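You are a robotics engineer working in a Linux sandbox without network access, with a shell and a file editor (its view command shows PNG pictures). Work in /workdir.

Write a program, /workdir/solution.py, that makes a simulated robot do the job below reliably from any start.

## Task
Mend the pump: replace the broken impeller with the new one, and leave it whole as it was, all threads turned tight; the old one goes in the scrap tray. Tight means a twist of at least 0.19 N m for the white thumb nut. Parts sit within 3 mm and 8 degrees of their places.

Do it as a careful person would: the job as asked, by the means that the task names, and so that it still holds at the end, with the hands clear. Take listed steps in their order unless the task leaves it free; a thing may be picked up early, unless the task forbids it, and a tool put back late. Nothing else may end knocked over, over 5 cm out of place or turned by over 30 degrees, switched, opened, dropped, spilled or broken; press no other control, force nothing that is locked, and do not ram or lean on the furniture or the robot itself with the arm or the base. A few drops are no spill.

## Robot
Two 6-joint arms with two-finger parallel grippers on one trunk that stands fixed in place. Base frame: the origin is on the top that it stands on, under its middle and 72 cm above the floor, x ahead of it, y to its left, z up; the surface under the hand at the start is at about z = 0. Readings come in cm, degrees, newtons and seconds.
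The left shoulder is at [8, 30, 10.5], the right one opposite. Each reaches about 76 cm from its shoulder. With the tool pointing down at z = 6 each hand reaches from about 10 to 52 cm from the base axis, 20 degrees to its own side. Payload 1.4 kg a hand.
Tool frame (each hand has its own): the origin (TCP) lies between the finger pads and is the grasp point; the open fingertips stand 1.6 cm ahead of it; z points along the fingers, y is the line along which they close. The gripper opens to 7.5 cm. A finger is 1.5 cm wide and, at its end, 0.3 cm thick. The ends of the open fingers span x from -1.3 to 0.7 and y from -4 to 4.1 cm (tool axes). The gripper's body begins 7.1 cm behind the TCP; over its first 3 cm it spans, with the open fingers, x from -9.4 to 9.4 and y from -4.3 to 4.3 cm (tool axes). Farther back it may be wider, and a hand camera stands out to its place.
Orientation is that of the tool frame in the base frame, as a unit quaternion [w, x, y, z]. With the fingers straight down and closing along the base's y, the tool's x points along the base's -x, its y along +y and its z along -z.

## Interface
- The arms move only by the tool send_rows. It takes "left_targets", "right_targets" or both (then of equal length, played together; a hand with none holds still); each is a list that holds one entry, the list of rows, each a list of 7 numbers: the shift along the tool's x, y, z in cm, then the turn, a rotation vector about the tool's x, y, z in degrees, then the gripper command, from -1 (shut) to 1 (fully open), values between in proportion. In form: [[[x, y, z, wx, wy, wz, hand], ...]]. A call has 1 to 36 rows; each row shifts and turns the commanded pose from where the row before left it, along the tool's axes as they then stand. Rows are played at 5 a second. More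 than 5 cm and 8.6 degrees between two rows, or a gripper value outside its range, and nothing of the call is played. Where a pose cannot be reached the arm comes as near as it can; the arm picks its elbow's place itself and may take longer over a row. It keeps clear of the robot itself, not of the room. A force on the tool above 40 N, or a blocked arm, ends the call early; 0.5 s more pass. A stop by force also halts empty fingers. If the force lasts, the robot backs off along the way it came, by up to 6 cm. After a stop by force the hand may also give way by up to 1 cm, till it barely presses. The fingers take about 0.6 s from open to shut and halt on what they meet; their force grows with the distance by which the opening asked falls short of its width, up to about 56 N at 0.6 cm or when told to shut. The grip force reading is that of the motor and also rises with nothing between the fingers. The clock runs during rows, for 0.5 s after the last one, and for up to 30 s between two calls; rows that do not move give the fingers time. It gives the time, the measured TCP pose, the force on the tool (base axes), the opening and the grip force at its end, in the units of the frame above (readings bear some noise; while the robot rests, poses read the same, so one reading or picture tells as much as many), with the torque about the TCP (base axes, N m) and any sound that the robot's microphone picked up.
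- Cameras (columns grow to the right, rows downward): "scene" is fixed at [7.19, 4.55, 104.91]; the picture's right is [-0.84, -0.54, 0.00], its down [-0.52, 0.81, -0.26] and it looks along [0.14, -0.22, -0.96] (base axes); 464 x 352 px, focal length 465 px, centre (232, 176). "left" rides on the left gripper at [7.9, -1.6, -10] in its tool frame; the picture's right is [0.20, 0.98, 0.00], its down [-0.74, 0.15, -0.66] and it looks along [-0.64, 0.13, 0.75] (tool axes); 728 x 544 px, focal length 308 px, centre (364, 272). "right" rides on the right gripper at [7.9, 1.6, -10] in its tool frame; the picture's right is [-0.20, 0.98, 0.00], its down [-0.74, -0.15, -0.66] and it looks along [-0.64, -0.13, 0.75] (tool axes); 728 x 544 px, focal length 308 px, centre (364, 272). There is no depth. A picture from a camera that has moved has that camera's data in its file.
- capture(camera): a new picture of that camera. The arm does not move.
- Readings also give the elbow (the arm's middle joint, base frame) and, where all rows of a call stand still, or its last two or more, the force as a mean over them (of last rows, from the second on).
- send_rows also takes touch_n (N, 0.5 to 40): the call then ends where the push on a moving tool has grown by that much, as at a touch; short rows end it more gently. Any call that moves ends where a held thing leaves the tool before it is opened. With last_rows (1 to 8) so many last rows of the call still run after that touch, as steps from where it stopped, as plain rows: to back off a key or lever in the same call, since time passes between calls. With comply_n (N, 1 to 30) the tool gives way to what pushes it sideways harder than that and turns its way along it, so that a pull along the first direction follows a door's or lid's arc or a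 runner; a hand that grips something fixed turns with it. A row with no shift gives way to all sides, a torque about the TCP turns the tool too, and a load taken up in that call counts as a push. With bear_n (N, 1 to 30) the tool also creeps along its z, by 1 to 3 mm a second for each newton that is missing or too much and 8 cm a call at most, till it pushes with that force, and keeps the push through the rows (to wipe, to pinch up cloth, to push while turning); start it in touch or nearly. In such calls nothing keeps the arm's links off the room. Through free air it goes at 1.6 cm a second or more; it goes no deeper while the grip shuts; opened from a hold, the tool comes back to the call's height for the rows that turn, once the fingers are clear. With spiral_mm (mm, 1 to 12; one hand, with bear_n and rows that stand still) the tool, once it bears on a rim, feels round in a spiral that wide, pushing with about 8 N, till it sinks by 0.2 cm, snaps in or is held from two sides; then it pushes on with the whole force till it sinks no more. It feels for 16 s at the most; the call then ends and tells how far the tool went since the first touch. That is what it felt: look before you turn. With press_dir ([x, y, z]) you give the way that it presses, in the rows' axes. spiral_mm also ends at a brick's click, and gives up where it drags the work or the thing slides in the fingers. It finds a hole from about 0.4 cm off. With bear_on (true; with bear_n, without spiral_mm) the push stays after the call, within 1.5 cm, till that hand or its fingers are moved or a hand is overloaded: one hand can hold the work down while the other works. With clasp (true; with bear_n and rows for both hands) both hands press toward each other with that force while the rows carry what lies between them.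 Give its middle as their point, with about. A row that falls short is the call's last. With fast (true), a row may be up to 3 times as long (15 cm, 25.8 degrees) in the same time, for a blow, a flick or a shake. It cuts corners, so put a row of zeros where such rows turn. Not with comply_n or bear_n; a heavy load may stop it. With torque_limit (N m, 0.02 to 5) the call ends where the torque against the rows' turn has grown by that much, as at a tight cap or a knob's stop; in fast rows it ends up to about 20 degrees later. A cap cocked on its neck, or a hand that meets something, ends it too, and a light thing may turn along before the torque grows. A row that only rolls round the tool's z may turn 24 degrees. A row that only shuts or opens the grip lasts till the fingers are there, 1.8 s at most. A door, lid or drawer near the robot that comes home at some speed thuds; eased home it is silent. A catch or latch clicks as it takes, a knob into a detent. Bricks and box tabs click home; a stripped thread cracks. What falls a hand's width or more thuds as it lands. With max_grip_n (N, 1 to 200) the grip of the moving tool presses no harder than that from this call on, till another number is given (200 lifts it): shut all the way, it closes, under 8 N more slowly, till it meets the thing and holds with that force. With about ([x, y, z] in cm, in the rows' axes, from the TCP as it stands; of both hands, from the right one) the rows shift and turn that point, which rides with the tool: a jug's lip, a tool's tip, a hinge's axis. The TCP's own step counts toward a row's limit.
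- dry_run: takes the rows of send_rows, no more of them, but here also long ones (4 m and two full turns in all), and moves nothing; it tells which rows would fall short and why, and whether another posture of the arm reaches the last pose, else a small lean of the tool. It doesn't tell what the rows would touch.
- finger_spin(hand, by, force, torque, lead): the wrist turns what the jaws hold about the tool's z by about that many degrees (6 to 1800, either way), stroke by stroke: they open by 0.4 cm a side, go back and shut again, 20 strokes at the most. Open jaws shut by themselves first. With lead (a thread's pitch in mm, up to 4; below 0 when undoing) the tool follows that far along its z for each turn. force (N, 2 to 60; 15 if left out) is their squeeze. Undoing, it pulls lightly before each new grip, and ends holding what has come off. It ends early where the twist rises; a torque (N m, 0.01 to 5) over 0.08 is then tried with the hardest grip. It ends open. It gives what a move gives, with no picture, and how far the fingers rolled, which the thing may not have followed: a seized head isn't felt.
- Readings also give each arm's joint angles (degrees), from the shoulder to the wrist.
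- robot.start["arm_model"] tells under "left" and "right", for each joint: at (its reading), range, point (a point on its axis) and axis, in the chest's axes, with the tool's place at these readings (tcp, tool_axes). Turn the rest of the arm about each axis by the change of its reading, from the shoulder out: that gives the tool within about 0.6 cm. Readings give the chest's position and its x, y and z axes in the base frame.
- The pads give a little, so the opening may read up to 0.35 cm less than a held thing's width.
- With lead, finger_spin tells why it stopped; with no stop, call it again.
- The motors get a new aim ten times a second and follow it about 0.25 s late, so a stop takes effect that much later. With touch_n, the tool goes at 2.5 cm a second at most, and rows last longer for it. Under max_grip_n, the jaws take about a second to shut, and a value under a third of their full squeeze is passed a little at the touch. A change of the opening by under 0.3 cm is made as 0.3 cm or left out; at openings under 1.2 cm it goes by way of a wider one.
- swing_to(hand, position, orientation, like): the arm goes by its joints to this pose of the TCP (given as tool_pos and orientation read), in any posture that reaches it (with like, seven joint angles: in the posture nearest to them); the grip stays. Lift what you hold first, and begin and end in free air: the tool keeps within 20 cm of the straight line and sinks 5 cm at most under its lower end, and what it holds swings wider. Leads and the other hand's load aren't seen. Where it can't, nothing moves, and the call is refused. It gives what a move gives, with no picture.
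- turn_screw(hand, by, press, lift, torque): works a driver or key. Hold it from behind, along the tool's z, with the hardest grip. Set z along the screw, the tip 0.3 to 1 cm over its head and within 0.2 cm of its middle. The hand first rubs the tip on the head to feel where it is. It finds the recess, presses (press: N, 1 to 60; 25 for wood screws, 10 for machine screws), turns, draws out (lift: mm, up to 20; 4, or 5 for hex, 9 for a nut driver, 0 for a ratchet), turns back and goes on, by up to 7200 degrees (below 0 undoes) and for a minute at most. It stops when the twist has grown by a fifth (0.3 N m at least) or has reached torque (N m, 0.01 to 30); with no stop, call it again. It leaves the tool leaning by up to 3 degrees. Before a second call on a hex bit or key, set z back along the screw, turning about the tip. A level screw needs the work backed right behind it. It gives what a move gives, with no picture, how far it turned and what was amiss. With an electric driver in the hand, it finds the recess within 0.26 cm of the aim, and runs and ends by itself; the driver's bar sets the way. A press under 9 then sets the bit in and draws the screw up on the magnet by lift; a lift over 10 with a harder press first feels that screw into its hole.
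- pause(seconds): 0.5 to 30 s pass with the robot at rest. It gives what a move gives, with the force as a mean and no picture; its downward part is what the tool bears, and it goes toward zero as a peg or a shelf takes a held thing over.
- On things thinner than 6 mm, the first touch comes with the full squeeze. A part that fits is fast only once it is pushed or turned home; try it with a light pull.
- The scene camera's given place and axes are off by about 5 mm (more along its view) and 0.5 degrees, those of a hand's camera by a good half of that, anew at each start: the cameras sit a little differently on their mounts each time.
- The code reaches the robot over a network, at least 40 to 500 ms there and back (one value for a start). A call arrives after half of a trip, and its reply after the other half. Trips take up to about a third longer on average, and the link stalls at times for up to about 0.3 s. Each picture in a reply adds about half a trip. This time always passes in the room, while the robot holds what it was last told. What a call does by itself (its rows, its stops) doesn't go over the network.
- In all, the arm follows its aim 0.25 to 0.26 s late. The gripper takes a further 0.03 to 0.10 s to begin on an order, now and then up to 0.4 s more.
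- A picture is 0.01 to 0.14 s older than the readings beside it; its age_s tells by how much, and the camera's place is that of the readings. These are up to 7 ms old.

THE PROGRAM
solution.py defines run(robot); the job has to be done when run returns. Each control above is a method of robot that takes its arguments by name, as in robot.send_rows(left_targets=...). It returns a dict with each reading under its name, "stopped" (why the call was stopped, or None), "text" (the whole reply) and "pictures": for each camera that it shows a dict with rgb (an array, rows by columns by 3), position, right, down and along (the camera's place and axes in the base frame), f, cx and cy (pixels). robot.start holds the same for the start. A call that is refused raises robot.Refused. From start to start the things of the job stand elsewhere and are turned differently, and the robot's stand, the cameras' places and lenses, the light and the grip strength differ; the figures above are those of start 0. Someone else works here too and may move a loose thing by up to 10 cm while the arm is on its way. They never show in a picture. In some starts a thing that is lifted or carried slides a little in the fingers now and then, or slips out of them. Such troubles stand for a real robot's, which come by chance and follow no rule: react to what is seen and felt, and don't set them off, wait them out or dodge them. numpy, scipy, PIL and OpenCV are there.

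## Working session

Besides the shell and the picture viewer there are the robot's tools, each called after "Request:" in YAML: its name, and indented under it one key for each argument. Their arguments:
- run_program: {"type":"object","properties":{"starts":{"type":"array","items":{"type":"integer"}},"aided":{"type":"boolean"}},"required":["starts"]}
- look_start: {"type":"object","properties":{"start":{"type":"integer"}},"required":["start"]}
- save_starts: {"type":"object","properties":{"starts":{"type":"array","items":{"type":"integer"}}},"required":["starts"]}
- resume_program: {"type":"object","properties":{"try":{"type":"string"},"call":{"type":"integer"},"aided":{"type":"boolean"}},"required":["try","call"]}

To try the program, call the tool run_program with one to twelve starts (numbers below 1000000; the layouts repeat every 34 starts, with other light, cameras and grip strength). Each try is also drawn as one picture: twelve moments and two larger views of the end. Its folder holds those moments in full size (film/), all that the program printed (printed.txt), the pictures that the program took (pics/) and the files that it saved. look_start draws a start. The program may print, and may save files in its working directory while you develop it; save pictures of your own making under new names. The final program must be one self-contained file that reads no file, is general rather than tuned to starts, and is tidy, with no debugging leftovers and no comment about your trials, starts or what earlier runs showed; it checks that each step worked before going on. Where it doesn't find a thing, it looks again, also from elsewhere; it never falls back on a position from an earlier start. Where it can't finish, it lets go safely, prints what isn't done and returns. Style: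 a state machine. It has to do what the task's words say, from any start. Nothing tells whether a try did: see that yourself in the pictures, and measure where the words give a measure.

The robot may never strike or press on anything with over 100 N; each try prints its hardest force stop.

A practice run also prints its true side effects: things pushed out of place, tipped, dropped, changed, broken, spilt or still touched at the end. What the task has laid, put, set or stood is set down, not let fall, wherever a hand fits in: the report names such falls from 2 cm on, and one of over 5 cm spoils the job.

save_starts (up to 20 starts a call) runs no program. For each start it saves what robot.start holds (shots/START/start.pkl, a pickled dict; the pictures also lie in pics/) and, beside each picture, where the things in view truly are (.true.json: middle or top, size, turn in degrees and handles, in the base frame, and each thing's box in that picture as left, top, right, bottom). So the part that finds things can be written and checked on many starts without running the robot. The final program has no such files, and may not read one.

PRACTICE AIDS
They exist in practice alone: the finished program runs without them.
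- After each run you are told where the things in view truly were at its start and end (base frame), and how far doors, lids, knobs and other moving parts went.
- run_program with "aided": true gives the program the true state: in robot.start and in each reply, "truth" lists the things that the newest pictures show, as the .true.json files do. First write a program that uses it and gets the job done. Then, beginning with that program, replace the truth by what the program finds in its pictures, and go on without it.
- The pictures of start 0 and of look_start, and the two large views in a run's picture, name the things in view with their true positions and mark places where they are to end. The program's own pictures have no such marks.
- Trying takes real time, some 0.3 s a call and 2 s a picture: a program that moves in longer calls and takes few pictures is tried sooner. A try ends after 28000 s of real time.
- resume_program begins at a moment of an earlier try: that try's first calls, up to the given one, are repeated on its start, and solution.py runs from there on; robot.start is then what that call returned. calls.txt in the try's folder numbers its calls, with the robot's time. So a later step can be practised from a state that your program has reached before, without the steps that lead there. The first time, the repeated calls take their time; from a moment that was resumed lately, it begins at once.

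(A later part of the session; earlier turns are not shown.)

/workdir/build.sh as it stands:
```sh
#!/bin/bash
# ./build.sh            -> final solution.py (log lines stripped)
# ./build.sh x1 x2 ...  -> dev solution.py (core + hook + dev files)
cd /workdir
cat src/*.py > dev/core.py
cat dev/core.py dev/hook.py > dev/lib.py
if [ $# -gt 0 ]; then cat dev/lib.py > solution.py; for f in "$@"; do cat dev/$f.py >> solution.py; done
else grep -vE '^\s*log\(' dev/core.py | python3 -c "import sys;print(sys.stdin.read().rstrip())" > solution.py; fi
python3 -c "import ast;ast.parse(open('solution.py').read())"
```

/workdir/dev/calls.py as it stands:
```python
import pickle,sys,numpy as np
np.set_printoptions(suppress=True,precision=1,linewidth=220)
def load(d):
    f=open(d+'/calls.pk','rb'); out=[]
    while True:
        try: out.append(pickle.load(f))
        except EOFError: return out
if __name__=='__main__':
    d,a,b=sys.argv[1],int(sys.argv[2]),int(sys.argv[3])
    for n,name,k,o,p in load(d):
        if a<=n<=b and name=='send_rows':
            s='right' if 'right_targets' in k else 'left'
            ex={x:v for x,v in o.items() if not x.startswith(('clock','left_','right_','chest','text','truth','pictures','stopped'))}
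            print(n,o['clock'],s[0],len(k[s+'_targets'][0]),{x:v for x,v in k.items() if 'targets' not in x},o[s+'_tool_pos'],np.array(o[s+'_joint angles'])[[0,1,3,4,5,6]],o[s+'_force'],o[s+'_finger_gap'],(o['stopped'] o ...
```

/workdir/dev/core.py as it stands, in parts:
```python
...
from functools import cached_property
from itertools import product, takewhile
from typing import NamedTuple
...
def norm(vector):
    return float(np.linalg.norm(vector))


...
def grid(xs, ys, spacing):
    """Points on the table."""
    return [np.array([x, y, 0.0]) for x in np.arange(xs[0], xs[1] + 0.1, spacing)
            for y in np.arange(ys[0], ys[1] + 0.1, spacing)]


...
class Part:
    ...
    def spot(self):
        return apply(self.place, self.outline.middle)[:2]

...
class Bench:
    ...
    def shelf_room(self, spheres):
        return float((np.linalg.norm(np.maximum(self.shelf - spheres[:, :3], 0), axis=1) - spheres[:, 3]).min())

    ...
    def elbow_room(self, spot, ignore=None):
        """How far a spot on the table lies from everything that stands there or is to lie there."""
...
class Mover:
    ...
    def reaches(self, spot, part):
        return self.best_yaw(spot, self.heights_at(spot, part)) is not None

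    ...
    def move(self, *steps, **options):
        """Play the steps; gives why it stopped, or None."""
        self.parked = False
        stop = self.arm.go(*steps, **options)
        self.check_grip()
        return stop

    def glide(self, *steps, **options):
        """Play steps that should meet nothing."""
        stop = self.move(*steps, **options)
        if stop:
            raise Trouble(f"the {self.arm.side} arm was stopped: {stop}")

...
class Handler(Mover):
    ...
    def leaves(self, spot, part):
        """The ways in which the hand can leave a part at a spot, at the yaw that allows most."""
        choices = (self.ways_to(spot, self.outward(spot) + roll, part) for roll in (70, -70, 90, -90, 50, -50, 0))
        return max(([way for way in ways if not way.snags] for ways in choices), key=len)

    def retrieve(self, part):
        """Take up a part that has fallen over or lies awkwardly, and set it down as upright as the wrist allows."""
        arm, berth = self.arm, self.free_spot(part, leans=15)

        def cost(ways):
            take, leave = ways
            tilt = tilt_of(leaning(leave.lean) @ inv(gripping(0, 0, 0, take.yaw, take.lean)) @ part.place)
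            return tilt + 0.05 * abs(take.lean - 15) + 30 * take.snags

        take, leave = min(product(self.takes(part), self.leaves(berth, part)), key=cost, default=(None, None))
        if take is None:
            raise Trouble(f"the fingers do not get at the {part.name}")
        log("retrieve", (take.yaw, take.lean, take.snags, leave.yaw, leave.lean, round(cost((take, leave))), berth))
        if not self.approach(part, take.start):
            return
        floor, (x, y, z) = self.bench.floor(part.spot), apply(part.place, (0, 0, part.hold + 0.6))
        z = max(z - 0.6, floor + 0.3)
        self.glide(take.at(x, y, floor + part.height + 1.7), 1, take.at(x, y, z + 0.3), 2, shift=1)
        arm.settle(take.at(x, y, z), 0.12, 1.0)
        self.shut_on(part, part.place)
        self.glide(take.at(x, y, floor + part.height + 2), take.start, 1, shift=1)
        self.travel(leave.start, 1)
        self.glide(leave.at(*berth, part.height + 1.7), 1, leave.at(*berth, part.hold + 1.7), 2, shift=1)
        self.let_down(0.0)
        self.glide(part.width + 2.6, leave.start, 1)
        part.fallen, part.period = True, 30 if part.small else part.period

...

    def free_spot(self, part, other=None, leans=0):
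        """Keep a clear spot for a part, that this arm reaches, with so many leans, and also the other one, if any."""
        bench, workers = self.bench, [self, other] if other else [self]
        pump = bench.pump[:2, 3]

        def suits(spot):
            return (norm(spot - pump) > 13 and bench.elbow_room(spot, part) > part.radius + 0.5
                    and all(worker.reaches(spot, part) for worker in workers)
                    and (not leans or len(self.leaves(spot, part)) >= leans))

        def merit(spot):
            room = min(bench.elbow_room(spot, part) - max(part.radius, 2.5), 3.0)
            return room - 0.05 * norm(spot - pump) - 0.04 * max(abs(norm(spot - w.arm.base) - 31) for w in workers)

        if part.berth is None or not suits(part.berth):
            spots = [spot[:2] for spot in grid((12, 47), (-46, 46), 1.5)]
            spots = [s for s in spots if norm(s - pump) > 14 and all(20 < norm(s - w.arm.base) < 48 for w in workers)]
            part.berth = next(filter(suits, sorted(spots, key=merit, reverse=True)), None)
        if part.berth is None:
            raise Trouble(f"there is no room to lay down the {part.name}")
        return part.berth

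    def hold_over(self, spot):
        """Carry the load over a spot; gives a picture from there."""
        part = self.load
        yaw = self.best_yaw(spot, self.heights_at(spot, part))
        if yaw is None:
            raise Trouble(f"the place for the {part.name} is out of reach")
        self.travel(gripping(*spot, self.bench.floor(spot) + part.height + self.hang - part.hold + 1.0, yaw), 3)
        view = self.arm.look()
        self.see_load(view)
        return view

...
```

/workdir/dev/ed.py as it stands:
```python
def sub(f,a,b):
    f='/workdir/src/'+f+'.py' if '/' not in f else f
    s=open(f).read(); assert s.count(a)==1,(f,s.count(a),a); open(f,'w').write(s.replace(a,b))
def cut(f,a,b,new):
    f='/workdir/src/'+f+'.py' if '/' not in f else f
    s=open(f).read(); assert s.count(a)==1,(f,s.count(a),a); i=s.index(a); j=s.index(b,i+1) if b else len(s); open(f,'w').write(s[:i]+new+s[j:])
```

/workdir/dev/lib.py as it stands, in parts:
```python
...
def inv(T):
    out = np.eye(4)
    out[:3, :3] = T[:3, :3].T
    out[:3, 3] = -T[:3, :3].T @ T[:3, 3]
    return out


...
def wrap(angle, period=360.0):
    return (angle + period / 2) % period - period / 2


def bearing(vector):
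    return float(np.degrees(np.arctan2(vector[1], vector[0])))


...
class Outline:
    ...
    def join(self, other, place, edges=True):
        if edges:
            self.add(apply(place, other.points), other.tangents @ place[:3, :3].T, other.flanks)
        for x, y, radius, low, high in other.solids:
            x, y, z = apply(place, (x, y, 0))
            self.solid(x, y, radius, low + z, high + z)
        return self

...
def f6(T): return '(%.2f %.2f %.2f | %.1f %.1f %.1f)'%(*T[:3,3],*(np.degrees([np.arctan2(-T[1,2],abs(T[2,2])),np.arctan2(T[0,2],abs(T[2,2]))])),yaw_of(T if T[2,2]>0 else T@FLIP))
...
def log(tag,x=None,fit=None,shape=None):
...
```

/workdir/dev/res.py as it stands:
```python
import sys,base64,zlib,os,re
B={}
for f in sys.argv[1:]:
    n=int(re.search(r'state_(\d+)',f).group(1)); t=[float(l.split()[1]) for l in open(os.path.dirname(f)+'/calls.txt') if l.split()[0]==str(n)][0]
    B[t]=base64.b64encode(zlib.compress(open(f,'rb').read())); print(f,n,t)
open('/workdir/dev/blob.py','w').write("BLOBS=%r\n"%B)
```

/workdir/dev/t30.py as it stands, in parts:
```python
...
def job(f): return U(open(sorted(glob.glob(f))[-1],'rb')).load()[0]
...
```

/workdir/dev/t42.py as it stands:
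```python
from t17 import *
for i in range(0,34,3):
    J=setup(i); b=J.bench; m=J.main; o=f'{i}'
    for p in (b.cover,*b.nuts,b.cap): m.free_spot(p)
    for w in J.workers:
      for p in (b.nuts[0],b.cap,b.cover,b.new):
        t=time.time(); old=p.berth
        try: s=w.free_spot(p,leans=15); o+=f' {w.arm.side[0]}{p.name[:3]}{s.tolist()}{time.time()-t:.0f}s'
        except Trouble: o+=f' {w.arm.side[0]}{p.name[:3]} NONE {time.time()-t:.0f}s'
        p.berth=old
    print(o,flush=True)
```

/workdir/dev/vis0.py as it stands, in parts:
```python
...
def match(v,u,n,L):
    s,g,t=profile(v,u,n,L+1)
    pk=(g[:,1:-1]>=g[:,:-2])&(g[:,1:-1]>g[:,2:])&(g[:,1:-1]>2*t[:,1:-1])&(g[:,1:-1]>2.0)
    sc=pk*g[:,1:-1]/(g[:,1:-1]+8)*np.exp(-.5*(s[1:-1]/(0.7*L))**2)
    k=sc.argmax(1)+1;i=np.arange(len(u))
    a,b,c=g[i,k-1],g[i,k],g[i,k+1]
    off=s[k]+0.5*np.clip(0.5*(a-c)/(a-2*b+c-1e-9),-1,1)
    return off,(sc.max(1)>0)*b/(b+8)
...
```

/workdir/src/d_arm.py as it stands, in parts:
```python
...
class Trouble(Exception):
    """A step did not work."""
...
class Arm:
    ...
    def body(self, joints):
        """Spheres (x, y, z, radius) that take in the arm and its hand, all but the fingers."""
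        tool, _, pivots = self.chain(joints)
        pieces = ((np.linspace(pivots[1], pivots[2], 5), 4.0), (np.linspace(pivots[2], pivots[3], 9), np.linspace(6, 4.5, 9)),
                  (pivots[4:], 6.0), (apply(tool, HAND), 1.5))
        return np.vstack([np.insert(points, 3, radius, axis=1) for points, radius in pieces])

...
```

```bash
cd /workdir; cat > /tmp/e7.py <<'EOF'
import sys; sys.path.insert(0,'/workdir/dev')
from ed import *
sub('a_geometry','from itertools import product, takewhile','from itertools import islice, product, takewhile')
cut('f2_handler','    def free_spot(','    def hold_over(','''    def free_spot(self, part, other=None, leans=0):
        """Keep a clear spot for a part that this arm reaches, best at so many leans, and also the other arm, if any."""
        bench, workers = self.bench, [self, other] if other else [self]
        pump = bench.pump[:2, 3]

        def suits(spot):
            return (norm(spot - pump) > 13 and bench.elbow_room(spot, part) > part.radius + 0.5
                    and all(worker.reaches(spot, part) for worker in workers))

        def merit(spot):
            room = min(bench.elbow_room(spot, part) - max(part.radius, 2.5), 3.0)
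            return room - 0.05 * norm(spot - pump) - 0.04 * max(abs(norm(spot - w.arm.base) - 31) for w in workers)

        def freedom(spot):
            return leans and min(len(self.leaves(spot, part)), leans)

        if part.berth is None or not suits(part.berth) or freedom(part.berth) < leans:
            spots = [spot[:2] for spot in grid((12, 47), (-46, 46), 1.5)]
            spots = [s for s in spots if norm(s - pump) > 14 and all(20 < norm(s - w.arm.base) < 48 for w in workers)]
            best = islice(filter(suits, sorted(spots, key=merit, reverse=True)), 0, 4 * leans + 1, 3)
            part.berth = max(best, key=freedom, default=None)
        if part.berth is None:
            raise Trouble(f"there is no room to lay down the {part.name}")
        return part.berth

''')
sub('f2_handler','self.free_spot(part, leans=15)','self.free_spot(part, leans=8 if part.standing else 15)')
sub('f1_mover','''        """Play steps that should meet nothing."""
        stop = self.move(*steps, **options)
        if stop:
''','''        """Play steps that should meet nothing. A stop beside the shelf tells that it is nearer than was thought."""
        stop, bench = self.move(*steps, **options), self.bench
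        if stop:
            if bench.shelf is not None and bench.shelf_room(self.arm.body(self.arm.joints)) < 2 and "reach" not in stop:
                bench.shelf = bench.shelf - (1, 1.5, 0)
''')
EOF
python3 /tmp/e7.py; ./build.sh xa; sed -i 's/o+=f. {w.arm.side\[0\]}{p.name\[:3\]}{s.tolist()}/o+=f'"'"' {w.arm.side[0]}{p.name[:3]}{s.tolist()}L{len(w.leaves(s,p))} /' dev/t42.py; sed -i 's/range(0,34,3)/range(0,34,6)/' dev/t42.py; timeout 560 python3 dev/t42.py; grep -h -o 'stop=[^{]*' -r runs/023_start372/log.txt | sort | uniq -c | head; grep -h "was stopped" runs/02[23]*/log.txt | cut -c1-200 | sort | uniq -c
```

```text
0 rthu[25.5, -2.5]L16 1s rcap[39.0, -13.0]L15 1s rcov[37.5, -25.0]L17 1s rnew[33.0, 0.5]L17 14s lthu[24.0, -1.0]L15 24s lcap[13.5, 6.5]L15 31s lcov[39.0, -1.0]L8 14s lnew[12.0, 8.0]L16 29s
6 rthu[37.5, -2.5]L16 14s rcap[36.0, -28.0]L17 2s rcov[36.0, -16.0]L15 1s rnew[36.0, -35.5]L17 16s lthu[36.0, 11.0]L16 16s lcap[37.5, 9.5]L15 19s lcov[40.5, 17.0]L12 18s lnew[39.0, 9.5]L13 21s
12 rthu[13.5, 6.5]L15 11s rcap[37.5, -38.5]L16 1s rcov[12.0, -7.0]L15 7s rnew[40.5, -44.5]L15 11s lthu[12.0, 9.5]L16 28s lcap[12.0, 9.5]L16 31s lcov[16.5, -2.5]L15 22s lnew[12.0, 8.0]L16 18s
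18 rthu[37.5, -37.0]L17 12s rcap[37.5, -29.5]L15 1s rcov[42.0, -38.5]L15 11s rnew[37.5, -37.0]L17 13s lthu[25.5, 6.5]L15 19s lcap[25.5, 6.5]L15 19s lcov[19.5, 3.5]L15 13s lnew[25.5, 6.5]L16 18s
      6 put_in_order: the left arm was stopped: stopped in row 2 (left hand): the arm was blocked (forearm on something outside); the commanded pose is now the measured one
      5 screw_on_nut: the left arm was stopped: stopped in row 2 (left hand): the arm was blocked (forearm on something outside); the commanded pose is now the measured one
      1 screw_on_nut: the left arm was stopped: stopped in row 3 (left hand): the arm was blocked (forearm on something outside); the commanded pose is now the measured one
      2 take_off_cap: the left arm was stopped: stopped in row 14 (left hand): the arm was blocked (forearm on something outside); the commanded pose is now the measured one
      1 take_off_cap: the left arm was stopped: stopped in row 20 (left hand): the arm was blocked; the commanded pose is now the measured one
      1 take_off_cap: the left arm was stopped: stopped in row 3 (left hand): the arm was blocked (forearm on something outside); the commanded pose is now the measured one
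```

```bash
cd /workdir; cat > /tmp/e8.py <<'EOF'
import sys; sys.path.insert(0,'/workdir/dev')
from ed import *
cut('f1_mover','''        """Play steps that should meet nothing. A stop''','''            raise Trouble(f"the {self.arm.side} arm was stopped''','''        """Play steps that should meet nothing. What stops the left forearm is the shelf, nearer than was thought."""
        stop = self.move(*steps, **options)
        if stop:
            if "forearm" in stop and self.arm.side == "left":
                self.bench.shelf = self.bench.shelf - (1, 1.5, 0)
''')
EOF
python3 /tmp/e8.py; python3 dev/res.py runs/022_start372/state_392_screw_on_nut.pk; ./build.sh blob xa; cat dev/xa.py
```

```text
runs/022_start372/state_392_screw_on_nut.pk 392 890.2
import sys as _sys
def run(robot):
    _out=_sys.stdout; f=open('log.txt','w')
    class Tee:
        def write(s,t): f.write(t); f.flush(); s.buf+=t; *L,s.buf=s.buf.split('\n'); [_out.write(l[:200]+'\n') for l in L if not l.startswith(('  ','=='))]
        def flush(s): pass
    t=_sys.stdout=Tee(); t.buf=''
    robot=_SPY[0]=Spy(robot); job=None
    if 'BLOBS' in globals() and robot.start['clock']>1:
        key=min(BLOBS,key=lambda c:abs(c-robot.start['clock'])); job=restore(robot,BLOBS[key]); B=Bench()
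        for p,q in zip(job.bench.parts,B.parts):
            for k,v in vars(q).items():
                if k not in ('fitted','berth','place','held','gripped','lost','fallen','undone','proud','period') or not hasattr(p,k): setattr(p,k,v)
        for p,q in ((job.bench.scrap,B.scrap),(job.bench.spares,B.spares)): p.height,p.coloured=q.height,q.coloured
        upgrade(job)
    job=job or Job(robot)
    if 'TRIES' in globals(): Job.TRIES=TRIES
    try: experiment(job,robot) if 'experiment' in globals() else job.run()
    finally: _sys.stdout=_out
```

Request:
resume_program:
  try: "022_start372"
  call: 392
  aided: true

```text
start 372: the program ran to its end; ended at 1113 s after 78 calls; force stops 0; side effects: none; picture: runs/024_start372/film.png
truly, at the start (base frame, cm): drain pump body middle [18.7, -9.8, 5.2], turned -146.0 degrees; new impeller middle [25.3, 14.6, 1.9], turned -102.0 degrees; grey pump cover middle [19.3, -10.7, 10.0], turned -146.0 degrees; orange shaft cap middle [18.7, -9.8, 10.3], turned -146.0 degrees; white thumb nut middle [21.7, -14.2, 9.2], turned -146.0 degrees; white thumb nut middle [21.0, -4.9, 9.2], turned -146.0 degrees; white thumb nut middle [13.3, -10.2, 9.2], turned -146.0 degrees; scrap tray top [23.9, -41.1, 0.4], turned -86.0 degrees; blue spares tray middle [25.3, 14.6, 0.6], turned -102.0 degrees; scrap tray middle [23.9, -41.1, 1.3], turned -86.0 degrees; pump leaflet middle [58.6, -13.4, 13.3], turned -87.0 degrees
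truly, at the end (base frame, cm): drain pump body middle [19.0, -12.4, 5.2], turned -155.0 degrees; grey pump cover middle [19.5, -13.4, 10.0], turned -155.0 degrees; orange shaft cap middle [19.0, -12.4, 10.3], turned -150.0 degrees; white thumb nut middle [21.3, -17.3, 9.2], turned 150.0 degrees; white thumb nut middle [3.9, 5.8, 0.8], turned -87.0 degrees; white thumb nut middle [37.4, -30.5, 0.8], turned -165.0 degrees; scrap tray middle [23.9, -41.1, 1.3], turned -86.0 degrees; blue spares tray middle [25.3, 14.6, 0.6], turned -102.0 degrees; pump leaflet middle [58.6, -13.4, 13.3], turned -87.0 degrees
screw_on_nut: the left arm was stopped: stopped in row 15 (left hand): the arm was blocked (hand on the robot's body); the commanded pose is now the measured one
screw_on_nut: the left arm was stopped: stopped in row 15 (left hand): the arm was blocked (hand on the robot's body); the commanded pose is now the measured one
screw_on_nut: the left arm was stopped: left hand out of reach, approached as far as the arm can
screw_on_nut: the left arm was held up on its way
screw_on_nut: the thumb nut 2 is not where it was
screw_on_nut: the left arm was stopped: left hand out of reach, approached as far as the arm can
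Stopped at screw_on_nut. Not done: thumb nut 2, thumb nut 3.
```

```bash
cd /workdir; cut -c1-250 runs/024_start372/log.txt | head -80; python3 dev/calls.py runs/024_start372 393 430 | cut -c1-330
```

```text
== screw_on_nut #392 t=890.2
  #395 trim [-1.72  0.04 -1.32 -0.57 -6.19 -1.56]
  #396 retrieve (np.float64(-137.74806174791047), 42, 9, -76.50946558009092, 42, 271, array([12.,  5.]))
  #399   warmth (0.04, 0.22)
  #399   made out [(0.6, 0, array([7.6, 6.4])), (0.54, 180, array([7.3, 5.9])), (0.38, 38, array([7.1, 6.5])), (0.38, 38, array([7.5, 6.4])), (0.36, 90, array([7.2, 5.7])), (0.3, 38, array([-3.8,  1.6]))]
  #399   warmth (0.04, 0.22)
  #399 see thumb nut 2 0.76 n=55 (7.61 6.41 -0.01 | 0.0 -0.0 146.5) | 
  #402   warmth (0.01, 0.28)
  #402   made out [(0.57, 180, array([7.3, 5.9])), (0.55, 0, array([7.6, 6.1])), (0.46, 38, array([7.3, 5.8])), (0.45, 38, array([7.2, 5.9])), (0.4, 38, array([7.1, 6.1])), (0.34, 90, array([7.3, 5.6]))]
  #402   warmth (0.02, 0.28)
  #402 see thumb nut 2 0.73 n=78 (7.26 5.88 1.51 | 0.0 -0.0 146.5) | 
  #402 retrieve (np.float64(-167.00612912685324), 37, 0, -5.155138585099515, -13, 131, array([25.5,  2. ]))
  #405   warmth (0.02, 0.55)
  #405   made out [(0.66, 0, array([7.6, 6.1])), (0.56, 180, array([7.1, 5.9])), (0.4, 38, array([7.3, 6. ])), (0.38, 90, array([6.9, 5.8])), (0.36, 90, array([6.9, 5.7])), (0.35, 38, array([7.3, 6.2]))]
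  #405   warmth (0.02, 0.55)
  #405 see thumb nut 2 0.83 n=60 (7.64 6.08 -0.01 | 0.0 -0.0 -67.0) | 
screw_on_nut: the left arm was stopped: stopped in row 15 (left hand): the arm was blocked (hand on the robot's body); the commanded pose is now the measured one
== back_off #407 t=900.1
== put_in_order #409 t=900.1
== screw_on_nut #409 t=900.1
screw_on_nut: the left arm was stopped: stopped in row 15 (left hand): the arm was blocked (hand on the robot's body); the commanded pose is now the measured one
== back_off #419 t=958.9
== put_in_order #421 t=958.9
== screw_on_nut #421 t=958.9
screw_on_nut: the left arm was stopped: left hand out of reach, approached as far as the arm can
== back_off #429 t=989.6
== put_in_order #429 t=989.6
== screw_on_nut #429 t=989.6
  #439   made out [(0.6, 180, array([7.1, 5.9])), (0.44, 38, array([6.9, 5.9])), (0.43, 0, array([7.1, 6.3])), (0.38, 38, array([7.3, 5.1])), (0.35, 90, array([7.3, 4.8])), (0.31, 90, array([7.9, 2.4]))]
  #439   warmth (0.02, 0.34)
  #439 see thumb nut 2 0.79 n=78 (7.07 5.89 1.50 | 0.0 -0.0 -67.0) | 
  #439 retrieve (np.float64(-7.469489246836048), -33, 0, -5.155138585099515, 42, 107, array([25.5,  2. ]))
  #442   warmth (0.06, 0.44)
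  #442   made out [(0.51, 38, array([7.6, 5.7])), (0.47, 38, array([7.6, 5.9])), (0.45, 180, array([7.3, 5.7])), (0.42, 90, array([5.1, 6.2])), (0.37, 0, array([7.1, 5.7])), (0.37, 38, array([8.1, 5.6]))]
  #442   warmth (0.07, 0.44)
  #442 see thumb nut 2 0.64 n=56 (7.61 5.72 0.39 | 0.0 -38.0 -180.0) | 
  #442 retrieve (np.float64(-159.9804829028921), 27, 0, -5.155138585099515, 42, 25, array([25.5,  2. ]))
  #445   made out [(0.62, 0, array([7.7, 6.1])), (0.55, 180, array([7.2, 5.9])), (0.4, 38, array([7.4, 6. ])), (0.37, 38, array([7.5, 6. ])), (0.36, 38, array([7.4, 6.4])), (0.35, 90, array([7. , 5.7]))]
  #445   warmth (0.03, 0.48)
  #445 see thumb nut 2 0.78 n=60 (7.68 6.14 -0.01 | 0.0 -0.0 -180.0) | 
  #447 trim [-2.95  0.79  0.7  -3.47 -6.94 -2.59]
screw_on_nut: the left arm was held up on its way
== back_off #447 t=1005.1
== put_in_order #449 t=1005.1
== screw_on_nut #449 t=1005.1
  #450 trim [ 0.67  0.98 -1.08 -2.73  6.41  3.49]
  #456 trim [ 0.76  0.07  0.88 -0.65  0.6  -0.02]
  #457   warmth (-0.02, 0.45)
  #457   made out [(0.34, 90, array([1.2, 5.9])), (0.33, 0, array([1.6, 5.9])), (0.29, 38, array([1.5, 5.9])), (0.28, 90, array([1.9, 5. ])), (0.19, 38, array([3.4, 5.9])), (0.18, 180, array([2.6, 5.8]))]
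  #457 pic thumb nut 2
screw_on_nut: the thumb nut 2 is not where it was
== back_off #457 t=1084.7
== put_in_order #459 t=1087.9
  #462   made out [(0.61, 0, array([2.6, 5.6])), (0.61, 0, array([2.6, 5.6])), (0.6, 180, array([2.4, 5.8])), (0.6, 180, array([2.4, 5.8])), (0.52, 38, array([2.2, 6. ])), (0.46, 38, array([2.1, 5.7]))]
  #462   warmth (-0.02, 0.44)
  #462 see search 0.73 n=60 (2.61 5.60 0.00 | 0.0 0.0 -180.0) | nut[3.9,5.8,0.8]y-87t180
== screw_on_nut #462 t=1092.5
screw_on_nut: the left arm was stopped: left hand out of reach, approached as far as the arm can
== give_up #467 t=1105.5
Stopped at screw_on_nut. Not done: thumb nut 2, thumb nut 3.
393 897.3 r 31 {'fast': True} [22.23, -39.09, 15.04] [-30.1 -12.3 109.2  79.4  89.7   2.4] [-1.0, 2.1, -1.9] 7.49  {"right joints allow a turn about the tool's z of": [120.0, -130.0]}
394 900.1 r 11 {} [28.18, -42.47, 14.18] [-30.4 -49.4 147.3  22.9  89.    2.4] [1.5, -0.6, 1.2] 7.49  {"right joints allow a turn about the tool's z of": [120.0, -130.0]}
395 902.7 l 10 {} [21.45, 14.01, 8.26] [ 45.  -43.9 149.5  31.   88.2  -2.4] [-0.6, 1.5, -0.9] 7.49  {"left joints allow a turn about the tool's z of": [130.0, -130.0]}
396 905.0 l 9 {} [16.24, 19.16, 15.26] [ 45.1 -12.5 110.5  87.   88.5  -0.6] [-2.3, 1.8, -1.7] 7.49  {"left joints allow a turn about the tool's z of": [50.0, -50.0]}
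397 907.2 l 1 {} [16.24, 19.15, 15.24] [ 45.1 -12.3 110.4  87.1  88.5  -0.5] [-2.0, 0.5, -1.1] 5.0  {"left joints allow a turn about the tool's z of": [50.0, -50.0]}
398 911.3 l 17 {'fast': True} [8.29, 13.37, 5.09] [ 81.1 -18.7 136.   59.8  76.6 -55.6] [0.7, -0.4, 1.1] 5.0  {"left joints allow a turn about the tool's z of": [60.0, -190.0]}
400 912.6 l 1 {} [8.28, 13.37, 5.08] [ 81.1 -18.7 136.   59.8  76.6 -55.6] [1.7, -1.3, 1.3] 5.0  {"left joints allow a turn about the tool's z of": [60.0, -190.0]}
401 915.3 l 10 {'fast': True} [7.87, 8.57, 5.01] [ 84.7  -8.4 128.4  56.7  76.8 -59.5] [1.7, -1.4, 2.9] 5.0  {"left joints allow a turn about the tool's z of": [50.0, -200.0]}
403 930.6 l 1 {} [7.87, 8.44, 4.96] [ 84.8  -8.3 128.5  56.4  76.9 -59.5] [2.8, -0.7, 1.7] 5.0  {"left joints allow a turn about the tool's z of": [50.0, -200.0]}
404 933.4 l 10 {'fast': True} [10.81, 9.22, 5.28] [ 76.   -5.9 125.8  65.4  74.  -90.7] [-0.6, -0.5, 0.8] 5.0  {"left joints allow a turn about the tool's z of": [20.0, -220.0]}
406 934.6 l 1 {} [10.81, 9.23, 5.27] [ 76.   -5.9 125.8  65.4  74.  -90.7] [0.2, 0.6, 0.1] 5.0  {"left joints allow a turn about the tool's z of": [20.0, -220.0]}
407 938.9 l 15 {'fast': True} [6.81, 12.41, 5.16] [ 85.8 -10.4 130.7  58.3  87.3  -4.1] [1.5, 1.4, 2.3] 4.97 stopped in row 15 (left hand): the arm was blocked (hand on  {"left joints allow a turn about the tool's z of": [120.0, -130.0], 'stops so far': 1}
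408 939.8 l 1 {} [6.79, 12.53, 5.12] [ 85.8 -10.4 130.8  58.4  87.2  -4. ] [0.4, -1.2, 0.6] 6.48  {"left joints allow a turn about the tool's z of": [120.0, -130.0], 'stops so far': 1}
409 941.8 l 7 {'touch_n': 20} [6.8, 12.41, 7.44] [ 85.6 -12.  126.6  63.8  87.   -4.2] [0.2, 0.1, -2.6] 6.48  {"left joints allow a turn about the tool's z of": [120.0, -130.0], 'stops so far': 1}
410 945.4 l 15 {'fast': True} [16.06, 19.19, 14.89] [ 44.7 -12.3 111.4  86.6  87.9  -0.1] [-2.3, 1.9, -1.9] 6.48  {"left joints allow a turn about the tool's z of": [50.0, -50.0], 'stops so far': 1}
411 949.2 l 16 {} [28.46, 29.92, 9.82] [ -1.  -49.7 150.7  29.6  88.7   1.2] [0.2, -0.1, 1.2] 6.48  {"left joints allow a turn about the tool's z of": [130.0, -130.0], 'stops so far': 1}
412 950.7 r 4 {} [28.19, -42.47, 14.14] [-30.4 -49.4 147.5  22.7  89.    2.4] [0.6, -0.3, 0.7] 7.49  {"right joints allow a turn about the tool's z of": [120.0, -130.0], 'stops so far': 1}
413 953.3 r 10 {} [22.07, -39.03, 14.9] [-30.4 -12.2 109.6  79.5  89.4   2.3] [-1.6, 1.3, -1.9] 7.49  {"right joints allow a turn about the tool's z of": [120.0, -130.0], 'stops so far': 1}
414 956.1 r 11 {'fast': True} [22.04, -38.94, 14.96] [-30.2 -12.3 109.5  79.7  89.4   2.4] [-2.4, 1.4, -2.0] 7.49  {"right joints allow a turn about the tool's z of": [120.0, -130.0], 'stops so far': 1}
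415 958.9 r 11 {} [28.08, -42.33, 14.02] [-30.3 -49.3 147.2  23.5  88.8   2.4] [0.8, -0.1, 2.0] 7.49  {"right joints allow a turn about the tool's z of": [120.0, -130.0], 'stops so far': 1}
416 961.5 l 10 {} [21.32, 13.8, 9.96] [ 45.1 -50.  150.4  30.3  88.    0.2] [0.3, 0.9, 0.9] 6.48  {"left joints allow a turn about the tool's z of": [130.0, -130.0], 'stops so far': 1}
417 963.8 l 9 {} [16.07, 19.18, 14.88] [ 44.8 -12.2 111.4  86.6  87.9  -0.1] [-1.9, 1.0, -2.3] 6.48  {"left joints allow a turn about the tool's z of": [50.0, -50.0], 'stops so far': 1}
418 964.9 l 1 {} [16.08, 19.18, 14.92] [ 44.4 -12.2 111.3  86.6  87.6  -0.1] [-0.8, -0.7, -0.1] 4.97  {"left joints allow a turn about the tool's z of": [50.0, -50.0], 'stops so far': 1}
419 969.0 l 15 {'fast': True} [7.84, 8.7, 5.04] [ 85.4 -10.2 130.2  50.1  90.9   1.7] [3.5, 3.1, 4.8] 4.97 stopped in row 15 (left hand): the arm was blocked (hand on  {"left joints allow a turn about the tool's z of": [130.0, -120.0], 'stops so far': 2}
420 970.5 l 1 {} [8.59, 9.0, 5.24] [ 84.8 -10.5 129.9  51.   92.9   2.2] [3.5, 2.8, 4.7] 6.41 stopped in row 1 (left hand): the arm was blocked (hand on t {"left joints allow a turn about the tool's z of": [130.0, -120.0], 'stops so far': 3}
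421 972.2 l 6 {'touch_n': 20} [8.54, 8.98, 7.07] [ 84.9 -11.4 126.4  55.5  92.9   2.2] [0.7, 0.4, -0.8] 6.44  {"left joints allow a turn about the tool's z of": [130.0, -120.0], 'stops so far': 3}
422 976.1 l 16 {'fast': True} [16.17, 19.18, 15.07] [ 45.5 -11.4 110.5  87.4  88.8  -0.3] [-1.9, 1.5, -2.1] 6.44  {"left joints allow a turn about the tool's z of": [30.0, -30.0], 'stops so far': 3}
423 979.9 l 16 {} [28.67, 30.07, 10.41] [ -0.9 -49.3 149.5  29.9  88.9  -0.3] [1.3, -0.6, 1.5] 6.44  {"left joints allow a turn about the tool's z of": [130.0, -130.0], 'stops so far': 3}
424 981.3 r 4 {} [28.14, -42.25, 14.01] [-30.1 -49.3 147.3  23.4  88.8   2.4] [0.5, -0.8, 0.7] 7.49  {"right joints allow a turn about the tool's z of": [120.0, -130.0], 'stops so far': 3}
425 983.8 r 10 {} [22.02, -38.97, 14.89] [-30.4 -11.9 109.4  79.8  89.3   2. ] [-1.8, 1.4, -1.8] 7.49  {"right joints allow a turn about the tool's z of": [120.0, -130.0], 'stops so far': 3}
426 986.8 r 11 {'fast': True} [21.98, -38.88, 14.88] [-30.2 -11.8 109.4  80.1  89.3   1.9] [-1.6, 0.3, -1.9] 7.49  {"right joints allow a turn about the tool's z of": [120.0, -130.0], 'stops so far': 3}
427 989.6 r 11 {} [28.06, -42.17, 13.82] [-30.1 -49.2 147.3  23.8  88.6   2.1] [-0.4, -1.2, 0.8] 7.49  {"right joints allow a turn about the tool's z of": [120.0, -130.0], 'stops so far': 3}
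428 992.2 l 10 {} [21.26, 13.8, 9.87] [ 45.5 -49.3 149.9  30.9  88.2  -0.8] [0.2, 1.8, -1.8] 6.44  {"left joints allow a turn about the tool's z of": [130.0, -130.0], 'stops so far': 3}
429 993.0 l 9 {} [21.37, 13.87, 10.59] [ 45.5 -47.2 146.9  33.6  88.6  -0.9] [-0.3, 0.3, -3.3] 6.44  {'left hand out of reach, approached as far as the arm can': "row 1 (row 1: the arm would meet the robot's body; short by 0.8 cm and 4.0 degrees)", "left joints allow a turn about the tool's z of": [0
430 995.5 l 10 {} [28.46, 30.28, 10.41] [ -1.4 -49.  148.9  31.2  89.   -0.6] [-1.1, -0.6, -1.8] 6.44  {"left joints allow a turn about the tool's z of": [130.0, -130.0], 'stops so far': 3}
```

View /workdir/runs/024_start372/film.png

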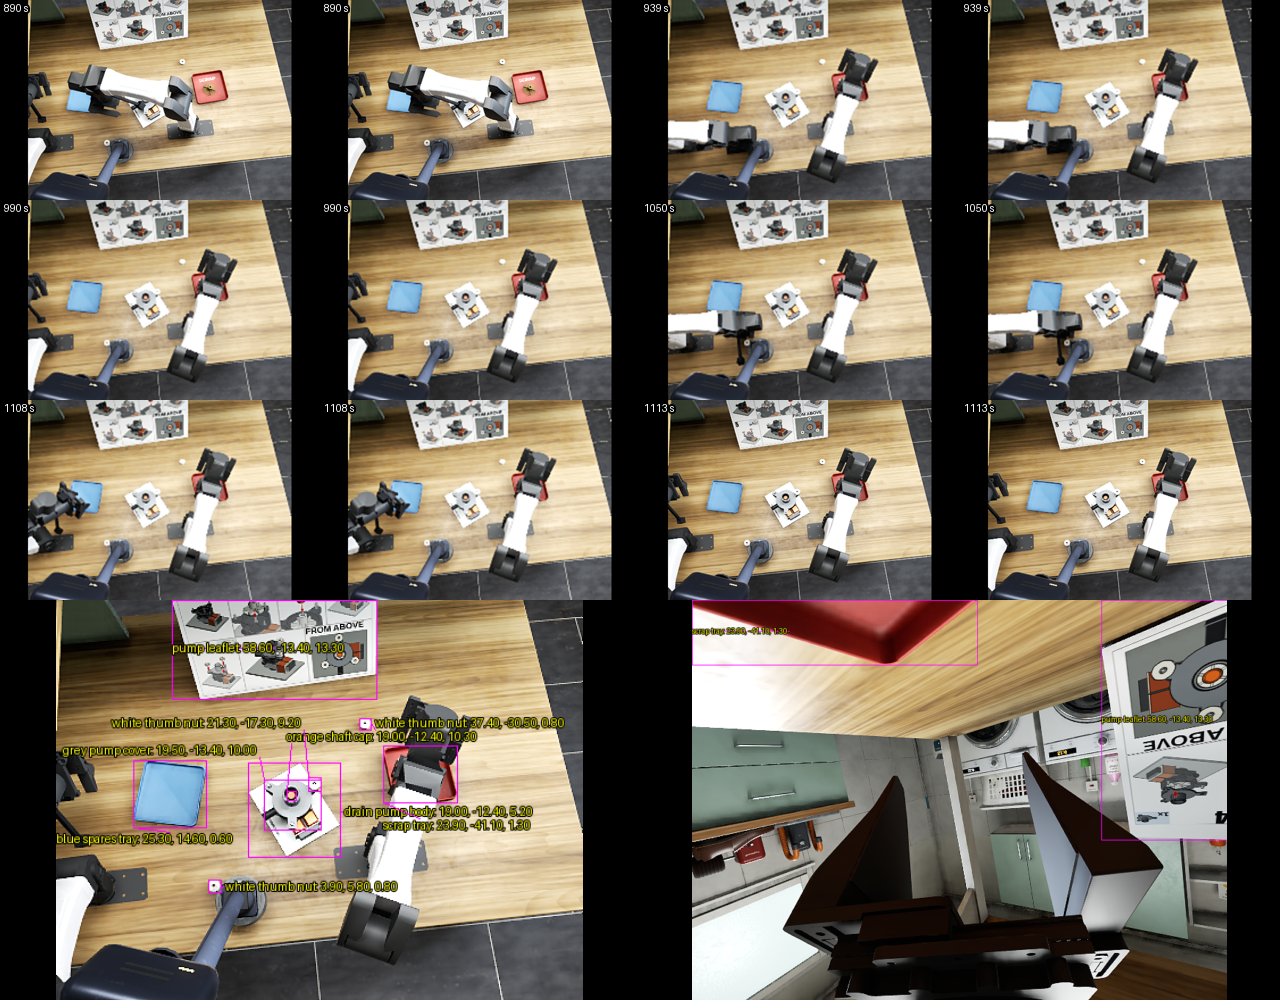

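```bash
cd /workdir; cat dev/calls.py | head -20; python3 - <<'EOF'
import sys; sys.path.insert(0,'dev')
from calls import load
import numpy as np
for c in load('runs/024_start372'):
    n,name,k,o,p=c
    if name=='capture':
        print(n,[(t['name'],t['centre']) for t in o.get('truth',[]) if 'nut' in t['name']], {a:np.round(b['position'],2) for a,b in p.items()})
EOF
ls runs/024_start372/*.png | head -20; python3 dev/show.py 3 "runs/024_start372/v399*.pkl:nut" "runs/024_start372/v405*.pkl:nut" "runs/024_start372/v462*.pkl:nut" 2>&1 | tail -3
```

```text
import pickle,sys,numpy as np
np.set_printoptions(suppress=True,precision=1,linewidth=220)
def load(d):
    f=open(d+'/calls.pk','rb'); out=[]
    while True:
        try: out.append(pickle.load(f))
        except EOFError: return out
if __name__=='__main__':
    d,a,b=sys.argv[1],int(sys.argv[2]),int(sys.argv[3])
    for n,name,k,o,p in load(d):
        if a<=n<=b and name=='send_rows':
            s='right' if 'right_targets' in k else 'left'
            ex={x:v for x,v in o.items() if not x.startswith(('clock','left_','right_','chest','text','truth','pictures','stopped'))}
            print(n,o['clock'],s[0],len(k[s+'_targets'][0]),{x:v for x,v in k.items() if 'targets' not in x},o[s+'_tool_pos'],np.array(o[s+'_joint angles'])[[0,1,3,4,5,6]],o[s+'_force'],o[s+'_finger_gap'],(o['stopped'] or '')[:60],str(ex)[:200] if ex else '')
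399 [('white thumb nut', [3.9, 5.8, 0.8]), ('white thumb nut', [37.4, -30.5, 0.8])] {'left': array([14.9, 20.8, 13.2])}
402 [('white thumb nut', [3.9, 5.8, 0.8]), ('white thumb nut', [37.4, -30.5, 0.8])] {'left': array([15.3, 15.2, 13.1])}
405 [('white thumb nut', [3.9, 5.8, 0.8]), ('white thumb nut', [37.4, -30.5, 0.8])] {'left': array([20.6, 12.6, 12.8])}
439 [('white thumb nut', [3.9, 5.8, 0.8]), ('white thumb nut', [37.4, -30.5, 0.8])] {'left': array([ 5.2, 18.4, 13.8])}
442 [('white thumb nut', [21.3, -17.3, 9.2]), ('white thumb nut', [3.9, 5.8, 0.8]), ('white thumb nut', [37.4, -30.5, 0.8])] {'left': array([-0.4,  7.3, 13.4])}
445 [('white thumb nut', [3.9, 5.8, 0.8]), ('white thumb nut', [37.4, -30.5, 0.8])] {'left': array([19.5, 14.3, 12.8])}
457 [('white thumb nut', [3.9, 5.8, 0.8]), ('white thumb nut', [37.4, -30.5, 0.8])] {'right': array([16.1,  1.4, 13.6])}
462 [('white thumb nut', [3.9, 5.8, 0.8]), ('white thumb nut', [37.4, -30.5, 0.8])] {'right': array([14.1, -3.3, 22.7])}
runs/024_start372/film.png
runs/024_start372/v399_thumb_nut_2.png
runs/024_start372/v402_thumb_nut_2.png
runs/024_start372/v405_thumb_nut_2.png
runs/024_start372/v439_thumb_nut_2.png
runs/024_start372/v442_thumb_nut_2.png
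runs/024_start372/v445_thumb_nut_2.png
runs/024_start372/v457_thumb_nut_2.png
runs/024_start372/v462_search.png
```

```bash
cd /workdir; cat > /tmp/q.py <<'EOF'
import sys; sys.path.insert(0,'dev')
from lib import *
import t30
J=t30.job('runs/024_start372/state_392_screw_on_nut.pk') if hasattr(t30,'job') else None
for w in J.workers:
    print(w.arm.side,w.arm.errors,len(w.arm.sightings),f6(inv(w.arm.given_mount)@w.arm.mount))
    for s in w.arm.sightings[:8]: print('   ',s[0],f6(s[1]),s[2],s[3])
EOF
sed -n 1,20p dev/t30.py; python3 /tmp/q.py 2>&1 | tail -30; grep -n "see new impeller\|see first\|aside\|off by" runs/022_start372/log.txt | cut -c1-200 | head -20
```

```text
from lib import *
import lib,pickle,base64,zlib,io,sys,glob
from calls import load
class U(pickle.Unpickler):
    def find_class(s,m,n): return getattr(lib,n) if m=='sol' else super().find_class(m,n)
def job(f): return U(open(sorted(glob.glob(f))[-1],'rb')).load()[0]
if __name__=='__main__':
  for s,ns in ((344,(175,178,181)),(373,(158,159))):
    J=job(f'runs/022_start{s}/state_*take_off_cap.pk'); a=J.workers[1].arm; print('shelf',J.bench.shelf,'leaflet',f6(J.bench.leaflet))
    for n,name,k,o,p in load(f'runs/022_start{s}'):
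        if n in ns:
            j=np.array(o['left_joint angles'])[list(Arm.JOINTS)]; T,ax,pv=a.chain(j); b=a.body(j)
            d=np.linalg.norm(np.maximum(J.bench.shelf-b[:,:3],0),axis=1)-b[:,3]
            print(n,j,'\n',pv[2:],T[:3,3],'closest',d.min(),d.argmin(),b[d.argmin()])
right [ 0.1 -0.4  0.1  2.8  0.5 -2.2 -0.   0.1  0.9  0.3  0.  -0. ] 23 (0.06 0.15 0.39 | -0.0 -0.0 0.0)
    [ 58.4 -11.7 107.3  69.1  90.2   0.6] (18.12 -8.03 8.46 | 3.4 -1.0 -148.4) 8.0 [ 8.3  8.3 11.   2.9  2.9  2. ]
    [ 61.2  -9.7 104.3  76.9 102.7  70. ] (18.28 -7.98 8.40 | 3.7 -1.3 -148.1) 8.0 [ 8.3  8.3 11.   2.9  2.9  2. ]
    [ 59.   -9.8 104.7  76.5  75.7 -68.7] (17.86 -8.31 8.39 | 3.0 -0.4 -148.3) 8.0 [ 8.3  8.3 11.   2.9  2.9  2. ]
    [ 48.4 -18.6 114.8  65.8  89.2   2.5] (18.45 -8.14 8.71 | 3.3 -1.3 -148.0) 8.0 [ 0.   0.  11.   2.9  2.9  0. ]
    [ 59.9  -2.6 102.1  62.5  88.6   1.1] (17.75 -8.16 8.25 | 3.7 -0.8 -149.6) 8.0 [ 0.   0.  11.1  3.   3.   0. ]
    [ 72.6 -19.8 115.7  66.   88.9   1.5] (17.59 -8.48 8.64 | 4.0 -0.3 -149.9) 8.0 [ 0.   0.  11.2  3.1  3.1  0. ]
    [ 59.9 -13.6 109.6  65.4  90.1   2.7] (17.96 -8.22 8.51 | 3.5 -0.8 -149.7) 8.0 [ 0.   0.  11.4  3.2  3.2  0. ]
    [ 21.4   2.4 110.2  47.8  90.4   2.2] (36.28 -17.95 2.04 | 2.2 -3.0 171.3) 1.5 [0.  0.  9.5 2.  2.  0. ]
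left [ 0.  -0.4 -0.4 -4.9  1.6  0.6  0.  -0.1 -0.5 -0.1  0.   0. ] 3 (0.11 -0.06 -0.51 | 0.0 -0.0 0.0)
    [ 40.8 -12.7 122.8  55.3  89.9   0.5] (25.11 16.80 1.08 | 3.4 6.0 77.7) 1.9 [0.  0.  6.7 1.  1.  0. ]
    [ 35.2  -4.2 121.5  58.6 100.3  49.5] (25.18 16.28 1.55 | 2.5 6.6 78.4) 1.9 [0.  0.  6.7 1.  1.  0. ]
    [ 35.2  -2.  124.8  53.4 100.3  49.5] (25.40 16.15 1.55 | 2.5 7.0 78.8) 1.9 [0.  0.  6.7 1.  1.  0. ]
14:  #7 see first 0.84 n=320 (18.25 -7.55 0.48 | 3.4 -1.0 -148.4) | body[18.7,-9.8,5.2]y-146t0 cap[18.7,-9.8,10.3]y-146t0
15:  #9 see first 0.85 n=352 (18.00 -9.37 -0.02 | 0.3 -0.5 -148.0) | body[18.7,-9.8,5.2]y-146t0 cover[19.3,-10.7,10.0]y-146t0 cap[18.7,-9.8,10.3]y-146t0
16:  #11 see first 0.77 n=334 (17.34 -9.55 0.01 | 0.1 0.6 -147.0) | body[18.7,-9.8,5.2]y-146t0 cover[19.3,-10.7,10.0]y-146t0 cap[18.7,-9.8,10.3]y-146t0
20:  #21 see new impeller 0.79 n=154 (24.95 16.88 -0.41 | 3.4 6.0 77.7) | new[25.3,14.6,1.9]y-102t0 tray[25.3,14.6,0.6]y-102t0
21:  #23 see new impeller 0.77 n=154 (27.14 15.26 0.73 | 0.3 2.0 78.2) | new[25.3,14.6,1.9]y-102t0 tray[25.3,14.6,0.6]y-102t0
22:  #25 see new impeller 0.63 n=152 (27.81 14.98 0.52 | 0.2 1.4 79.1) | new[25.3,14.6,1.9]y-102t0 tray[25.3,14.6,0.6]y-102t0
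29:  #37 see new impeller 0.68 n=152 (28.32 0.73 0.82 | -4.0 7.2 12.5) | new[25.5,0.5,1.9]y-169t8
158:  #212 see new impeller 0.70 n=154 (24.44 0.26 0.05 | -0.1 -0.1 14.6) | new[25.8,0.4,1.5]y-165t0
159:  #214 see new impeller 0.79 n=156 (24.51 0.21 0.09 | -0.1 0.4 15.0) | new[25.8,0.4,1.5]y-165t0
160:  #216 see new impeller 0.72 n=151 (24.55 0.22 0.08 | 0.4 0.1 14.9) | new[25.8,0.4,1.5]y-165t0
```

View /tmp/m.png

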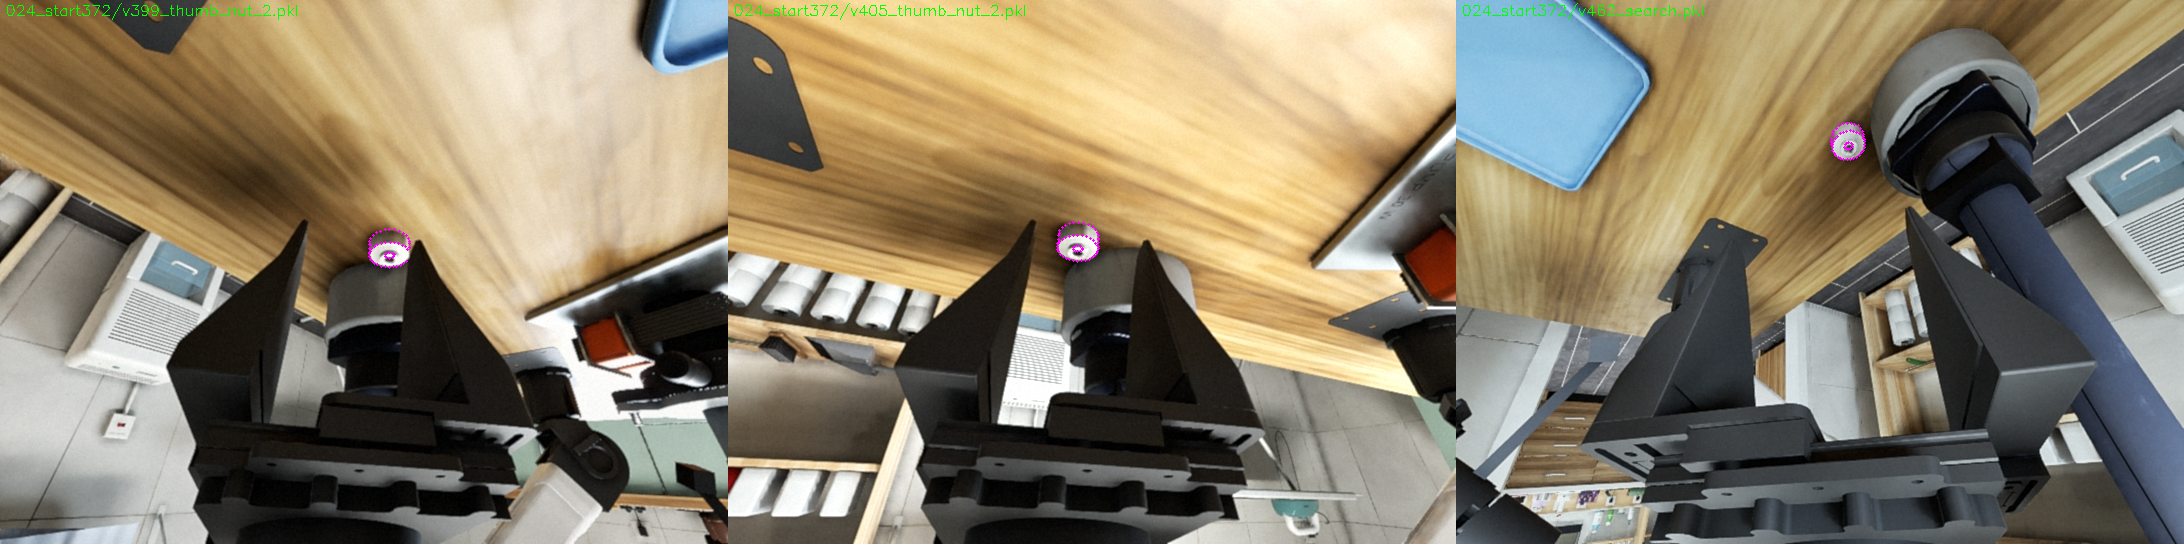

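```bash
cd /workdir; cat > dev/t43.py <<'EOF'
from lib import *
import re,glob,sys
from calls import load
for d in sorted(glob.glob(sys.argv[1])):
    C=load(d); side={n:k['camera'] for n,name,k,o,p in C if name=='capture'}
    L=open(d+'/log.txt').read().split('\n'); E={}
    sc=[l for l in L if 'scene pump' in l]
    truth=None
    for l in L:
        m=re.match(r'\s+#(\d+) see (first|pump|new impeller|old impeller|cover|thumb nut \d|cap) ([\d.]+) n=\d+ \(([-\d.]+) ([-\d.]+) ([-\d.]+) \| ([-\d.]+) ([-\d.]+) ([-\d.]+)\) \| (.*)',l)
        if not m: continue
        n=int(m[1]); key={'first':'drain pump body','pump':'drain pump body'}.get(m[2],m[2])
        if key not in('drain pump body','new impeller','old impeller'): continue
        T=[t for c in C if c[0]==n for t in c[3].get('truth',[]) if t['name'].endswith(key) and 'centre' in t]
        if not T: continue
        s=side[n]; b=np.array([6,30 if s=='left' else -30]); t=np.array(T[0]['centre'][:2]); e=np.array([float(m[4]),float(m[5])])
        if truth is None and key=='drain pump body': truth=(t,T[0]['yaw'])
        if abs(float(m[7]))+abs(float(m[8]))>4: continue
        E.setdefault((s,key[:3]),[]).append((wrap(bearing(t-b)-bearing(e-b)),norm(t-b)-norm(e-b),wrap(T[0]['yaw']-float(m[9]),60)))
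    m=re.findall(r"\(([-\d.]+) ([-\d.]+) [-\d.]+ \| [-\d.]+ [-\d.]+ ([-\d.]+)\)",sc[0]) if sc else []
    se=(np.array(truth[0])-np.array(m[0][:2],float),round(wrap(truth[1]-float(m[0][2])),1)) if m and truth else None
    print(d[-3:],'scene',se,' | '.join(f"{s[0]}-{k} n{len(v)} {np.median(v,0).round(1)}" for (s,k),v in E.items()))
EOF
python3 dev/t43.py 'runs/022_start*'
```

```text
340 scene (array([ 1.1, -0.2]), 0.2) r-dra n75 [ 1.7  0.1 -0.3] | l-dra n1 [ -3.  -16.8   1.3] | r-new n2 [ 1.  -0.3 -0.1]
342 scene (array([0.2, 0.5]), 0.7) l-dra n24 [-0.7 -0.6  1.4]
343 scene (array([0.1, 0.2]), -0.5) r-dra n53 [-1.2  0.7 -0.6] | l-new n2 [ 3.1 -0.3  1.9] | l-dra n1 [ 1.4 -0.1  0.7] | r-new n2 [-1.5  0.3 -0.7]
344 scene (array([-0.5, -0.3]), 1.1) r-dra n19 [-1.   0.4 -0.8] | l-new n3 [ 1.7 -0.6 -1.6] | l-dra n1 [ 1.4 -0.1 -1.2]
348 scene (array([-0.7, -0.1]), -1.2) l-dra n50 [ 2.5  1.1 -0.7] | l-new n2 [-2.5  1.3  0.2]
349 scene (array([0.1, 0. ]), -0.6) r-dra n6 [-3.6  0.6  0.4] | l-new n3 [-1.3  0.1  1.3]
353 scene (array([-0.7, -0.1]), -0.3) r-dra n29 [-1.6  1.1 -0.4] | l-new n3 [ 1.4 -0.3 -0.4] | l-dra n1 [ 0.7  0.2 -0.2] | r-new n2 [-2.9  0.3 -1.1]
357 scene (array([-0.9, -0.2]), 0.3) l-dra n51 [0.5 0.1 1.5] | l-new n2 [0.1 0.4 0.4]
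361 scene (array([ 0.4, -1.1]), -0.5) r-dra n73 [ 4.  -1.8 -1. ] | r-new n2 [ 2.5 -1.2 -0.3]
372 scene (array([ 0.1, -0.2]), 0.1) r-dra n40 [-2.6  0.8  0.7] | l-new n2 [-3.9 -1.4 -0.6] | r-new n3 [-1.6  0.8  0.1]
373 scene (array([0.5, 1.3]), 0.3) r-dra n55 [ 1.  -1.2 -0.3] | r-new n2 [ 1.4 -0.9  0.3]
t60 scene (array([ 0.9, -0.6]), 0.1) l-dra n19 [-2.3 -0.1 -1.6]
```

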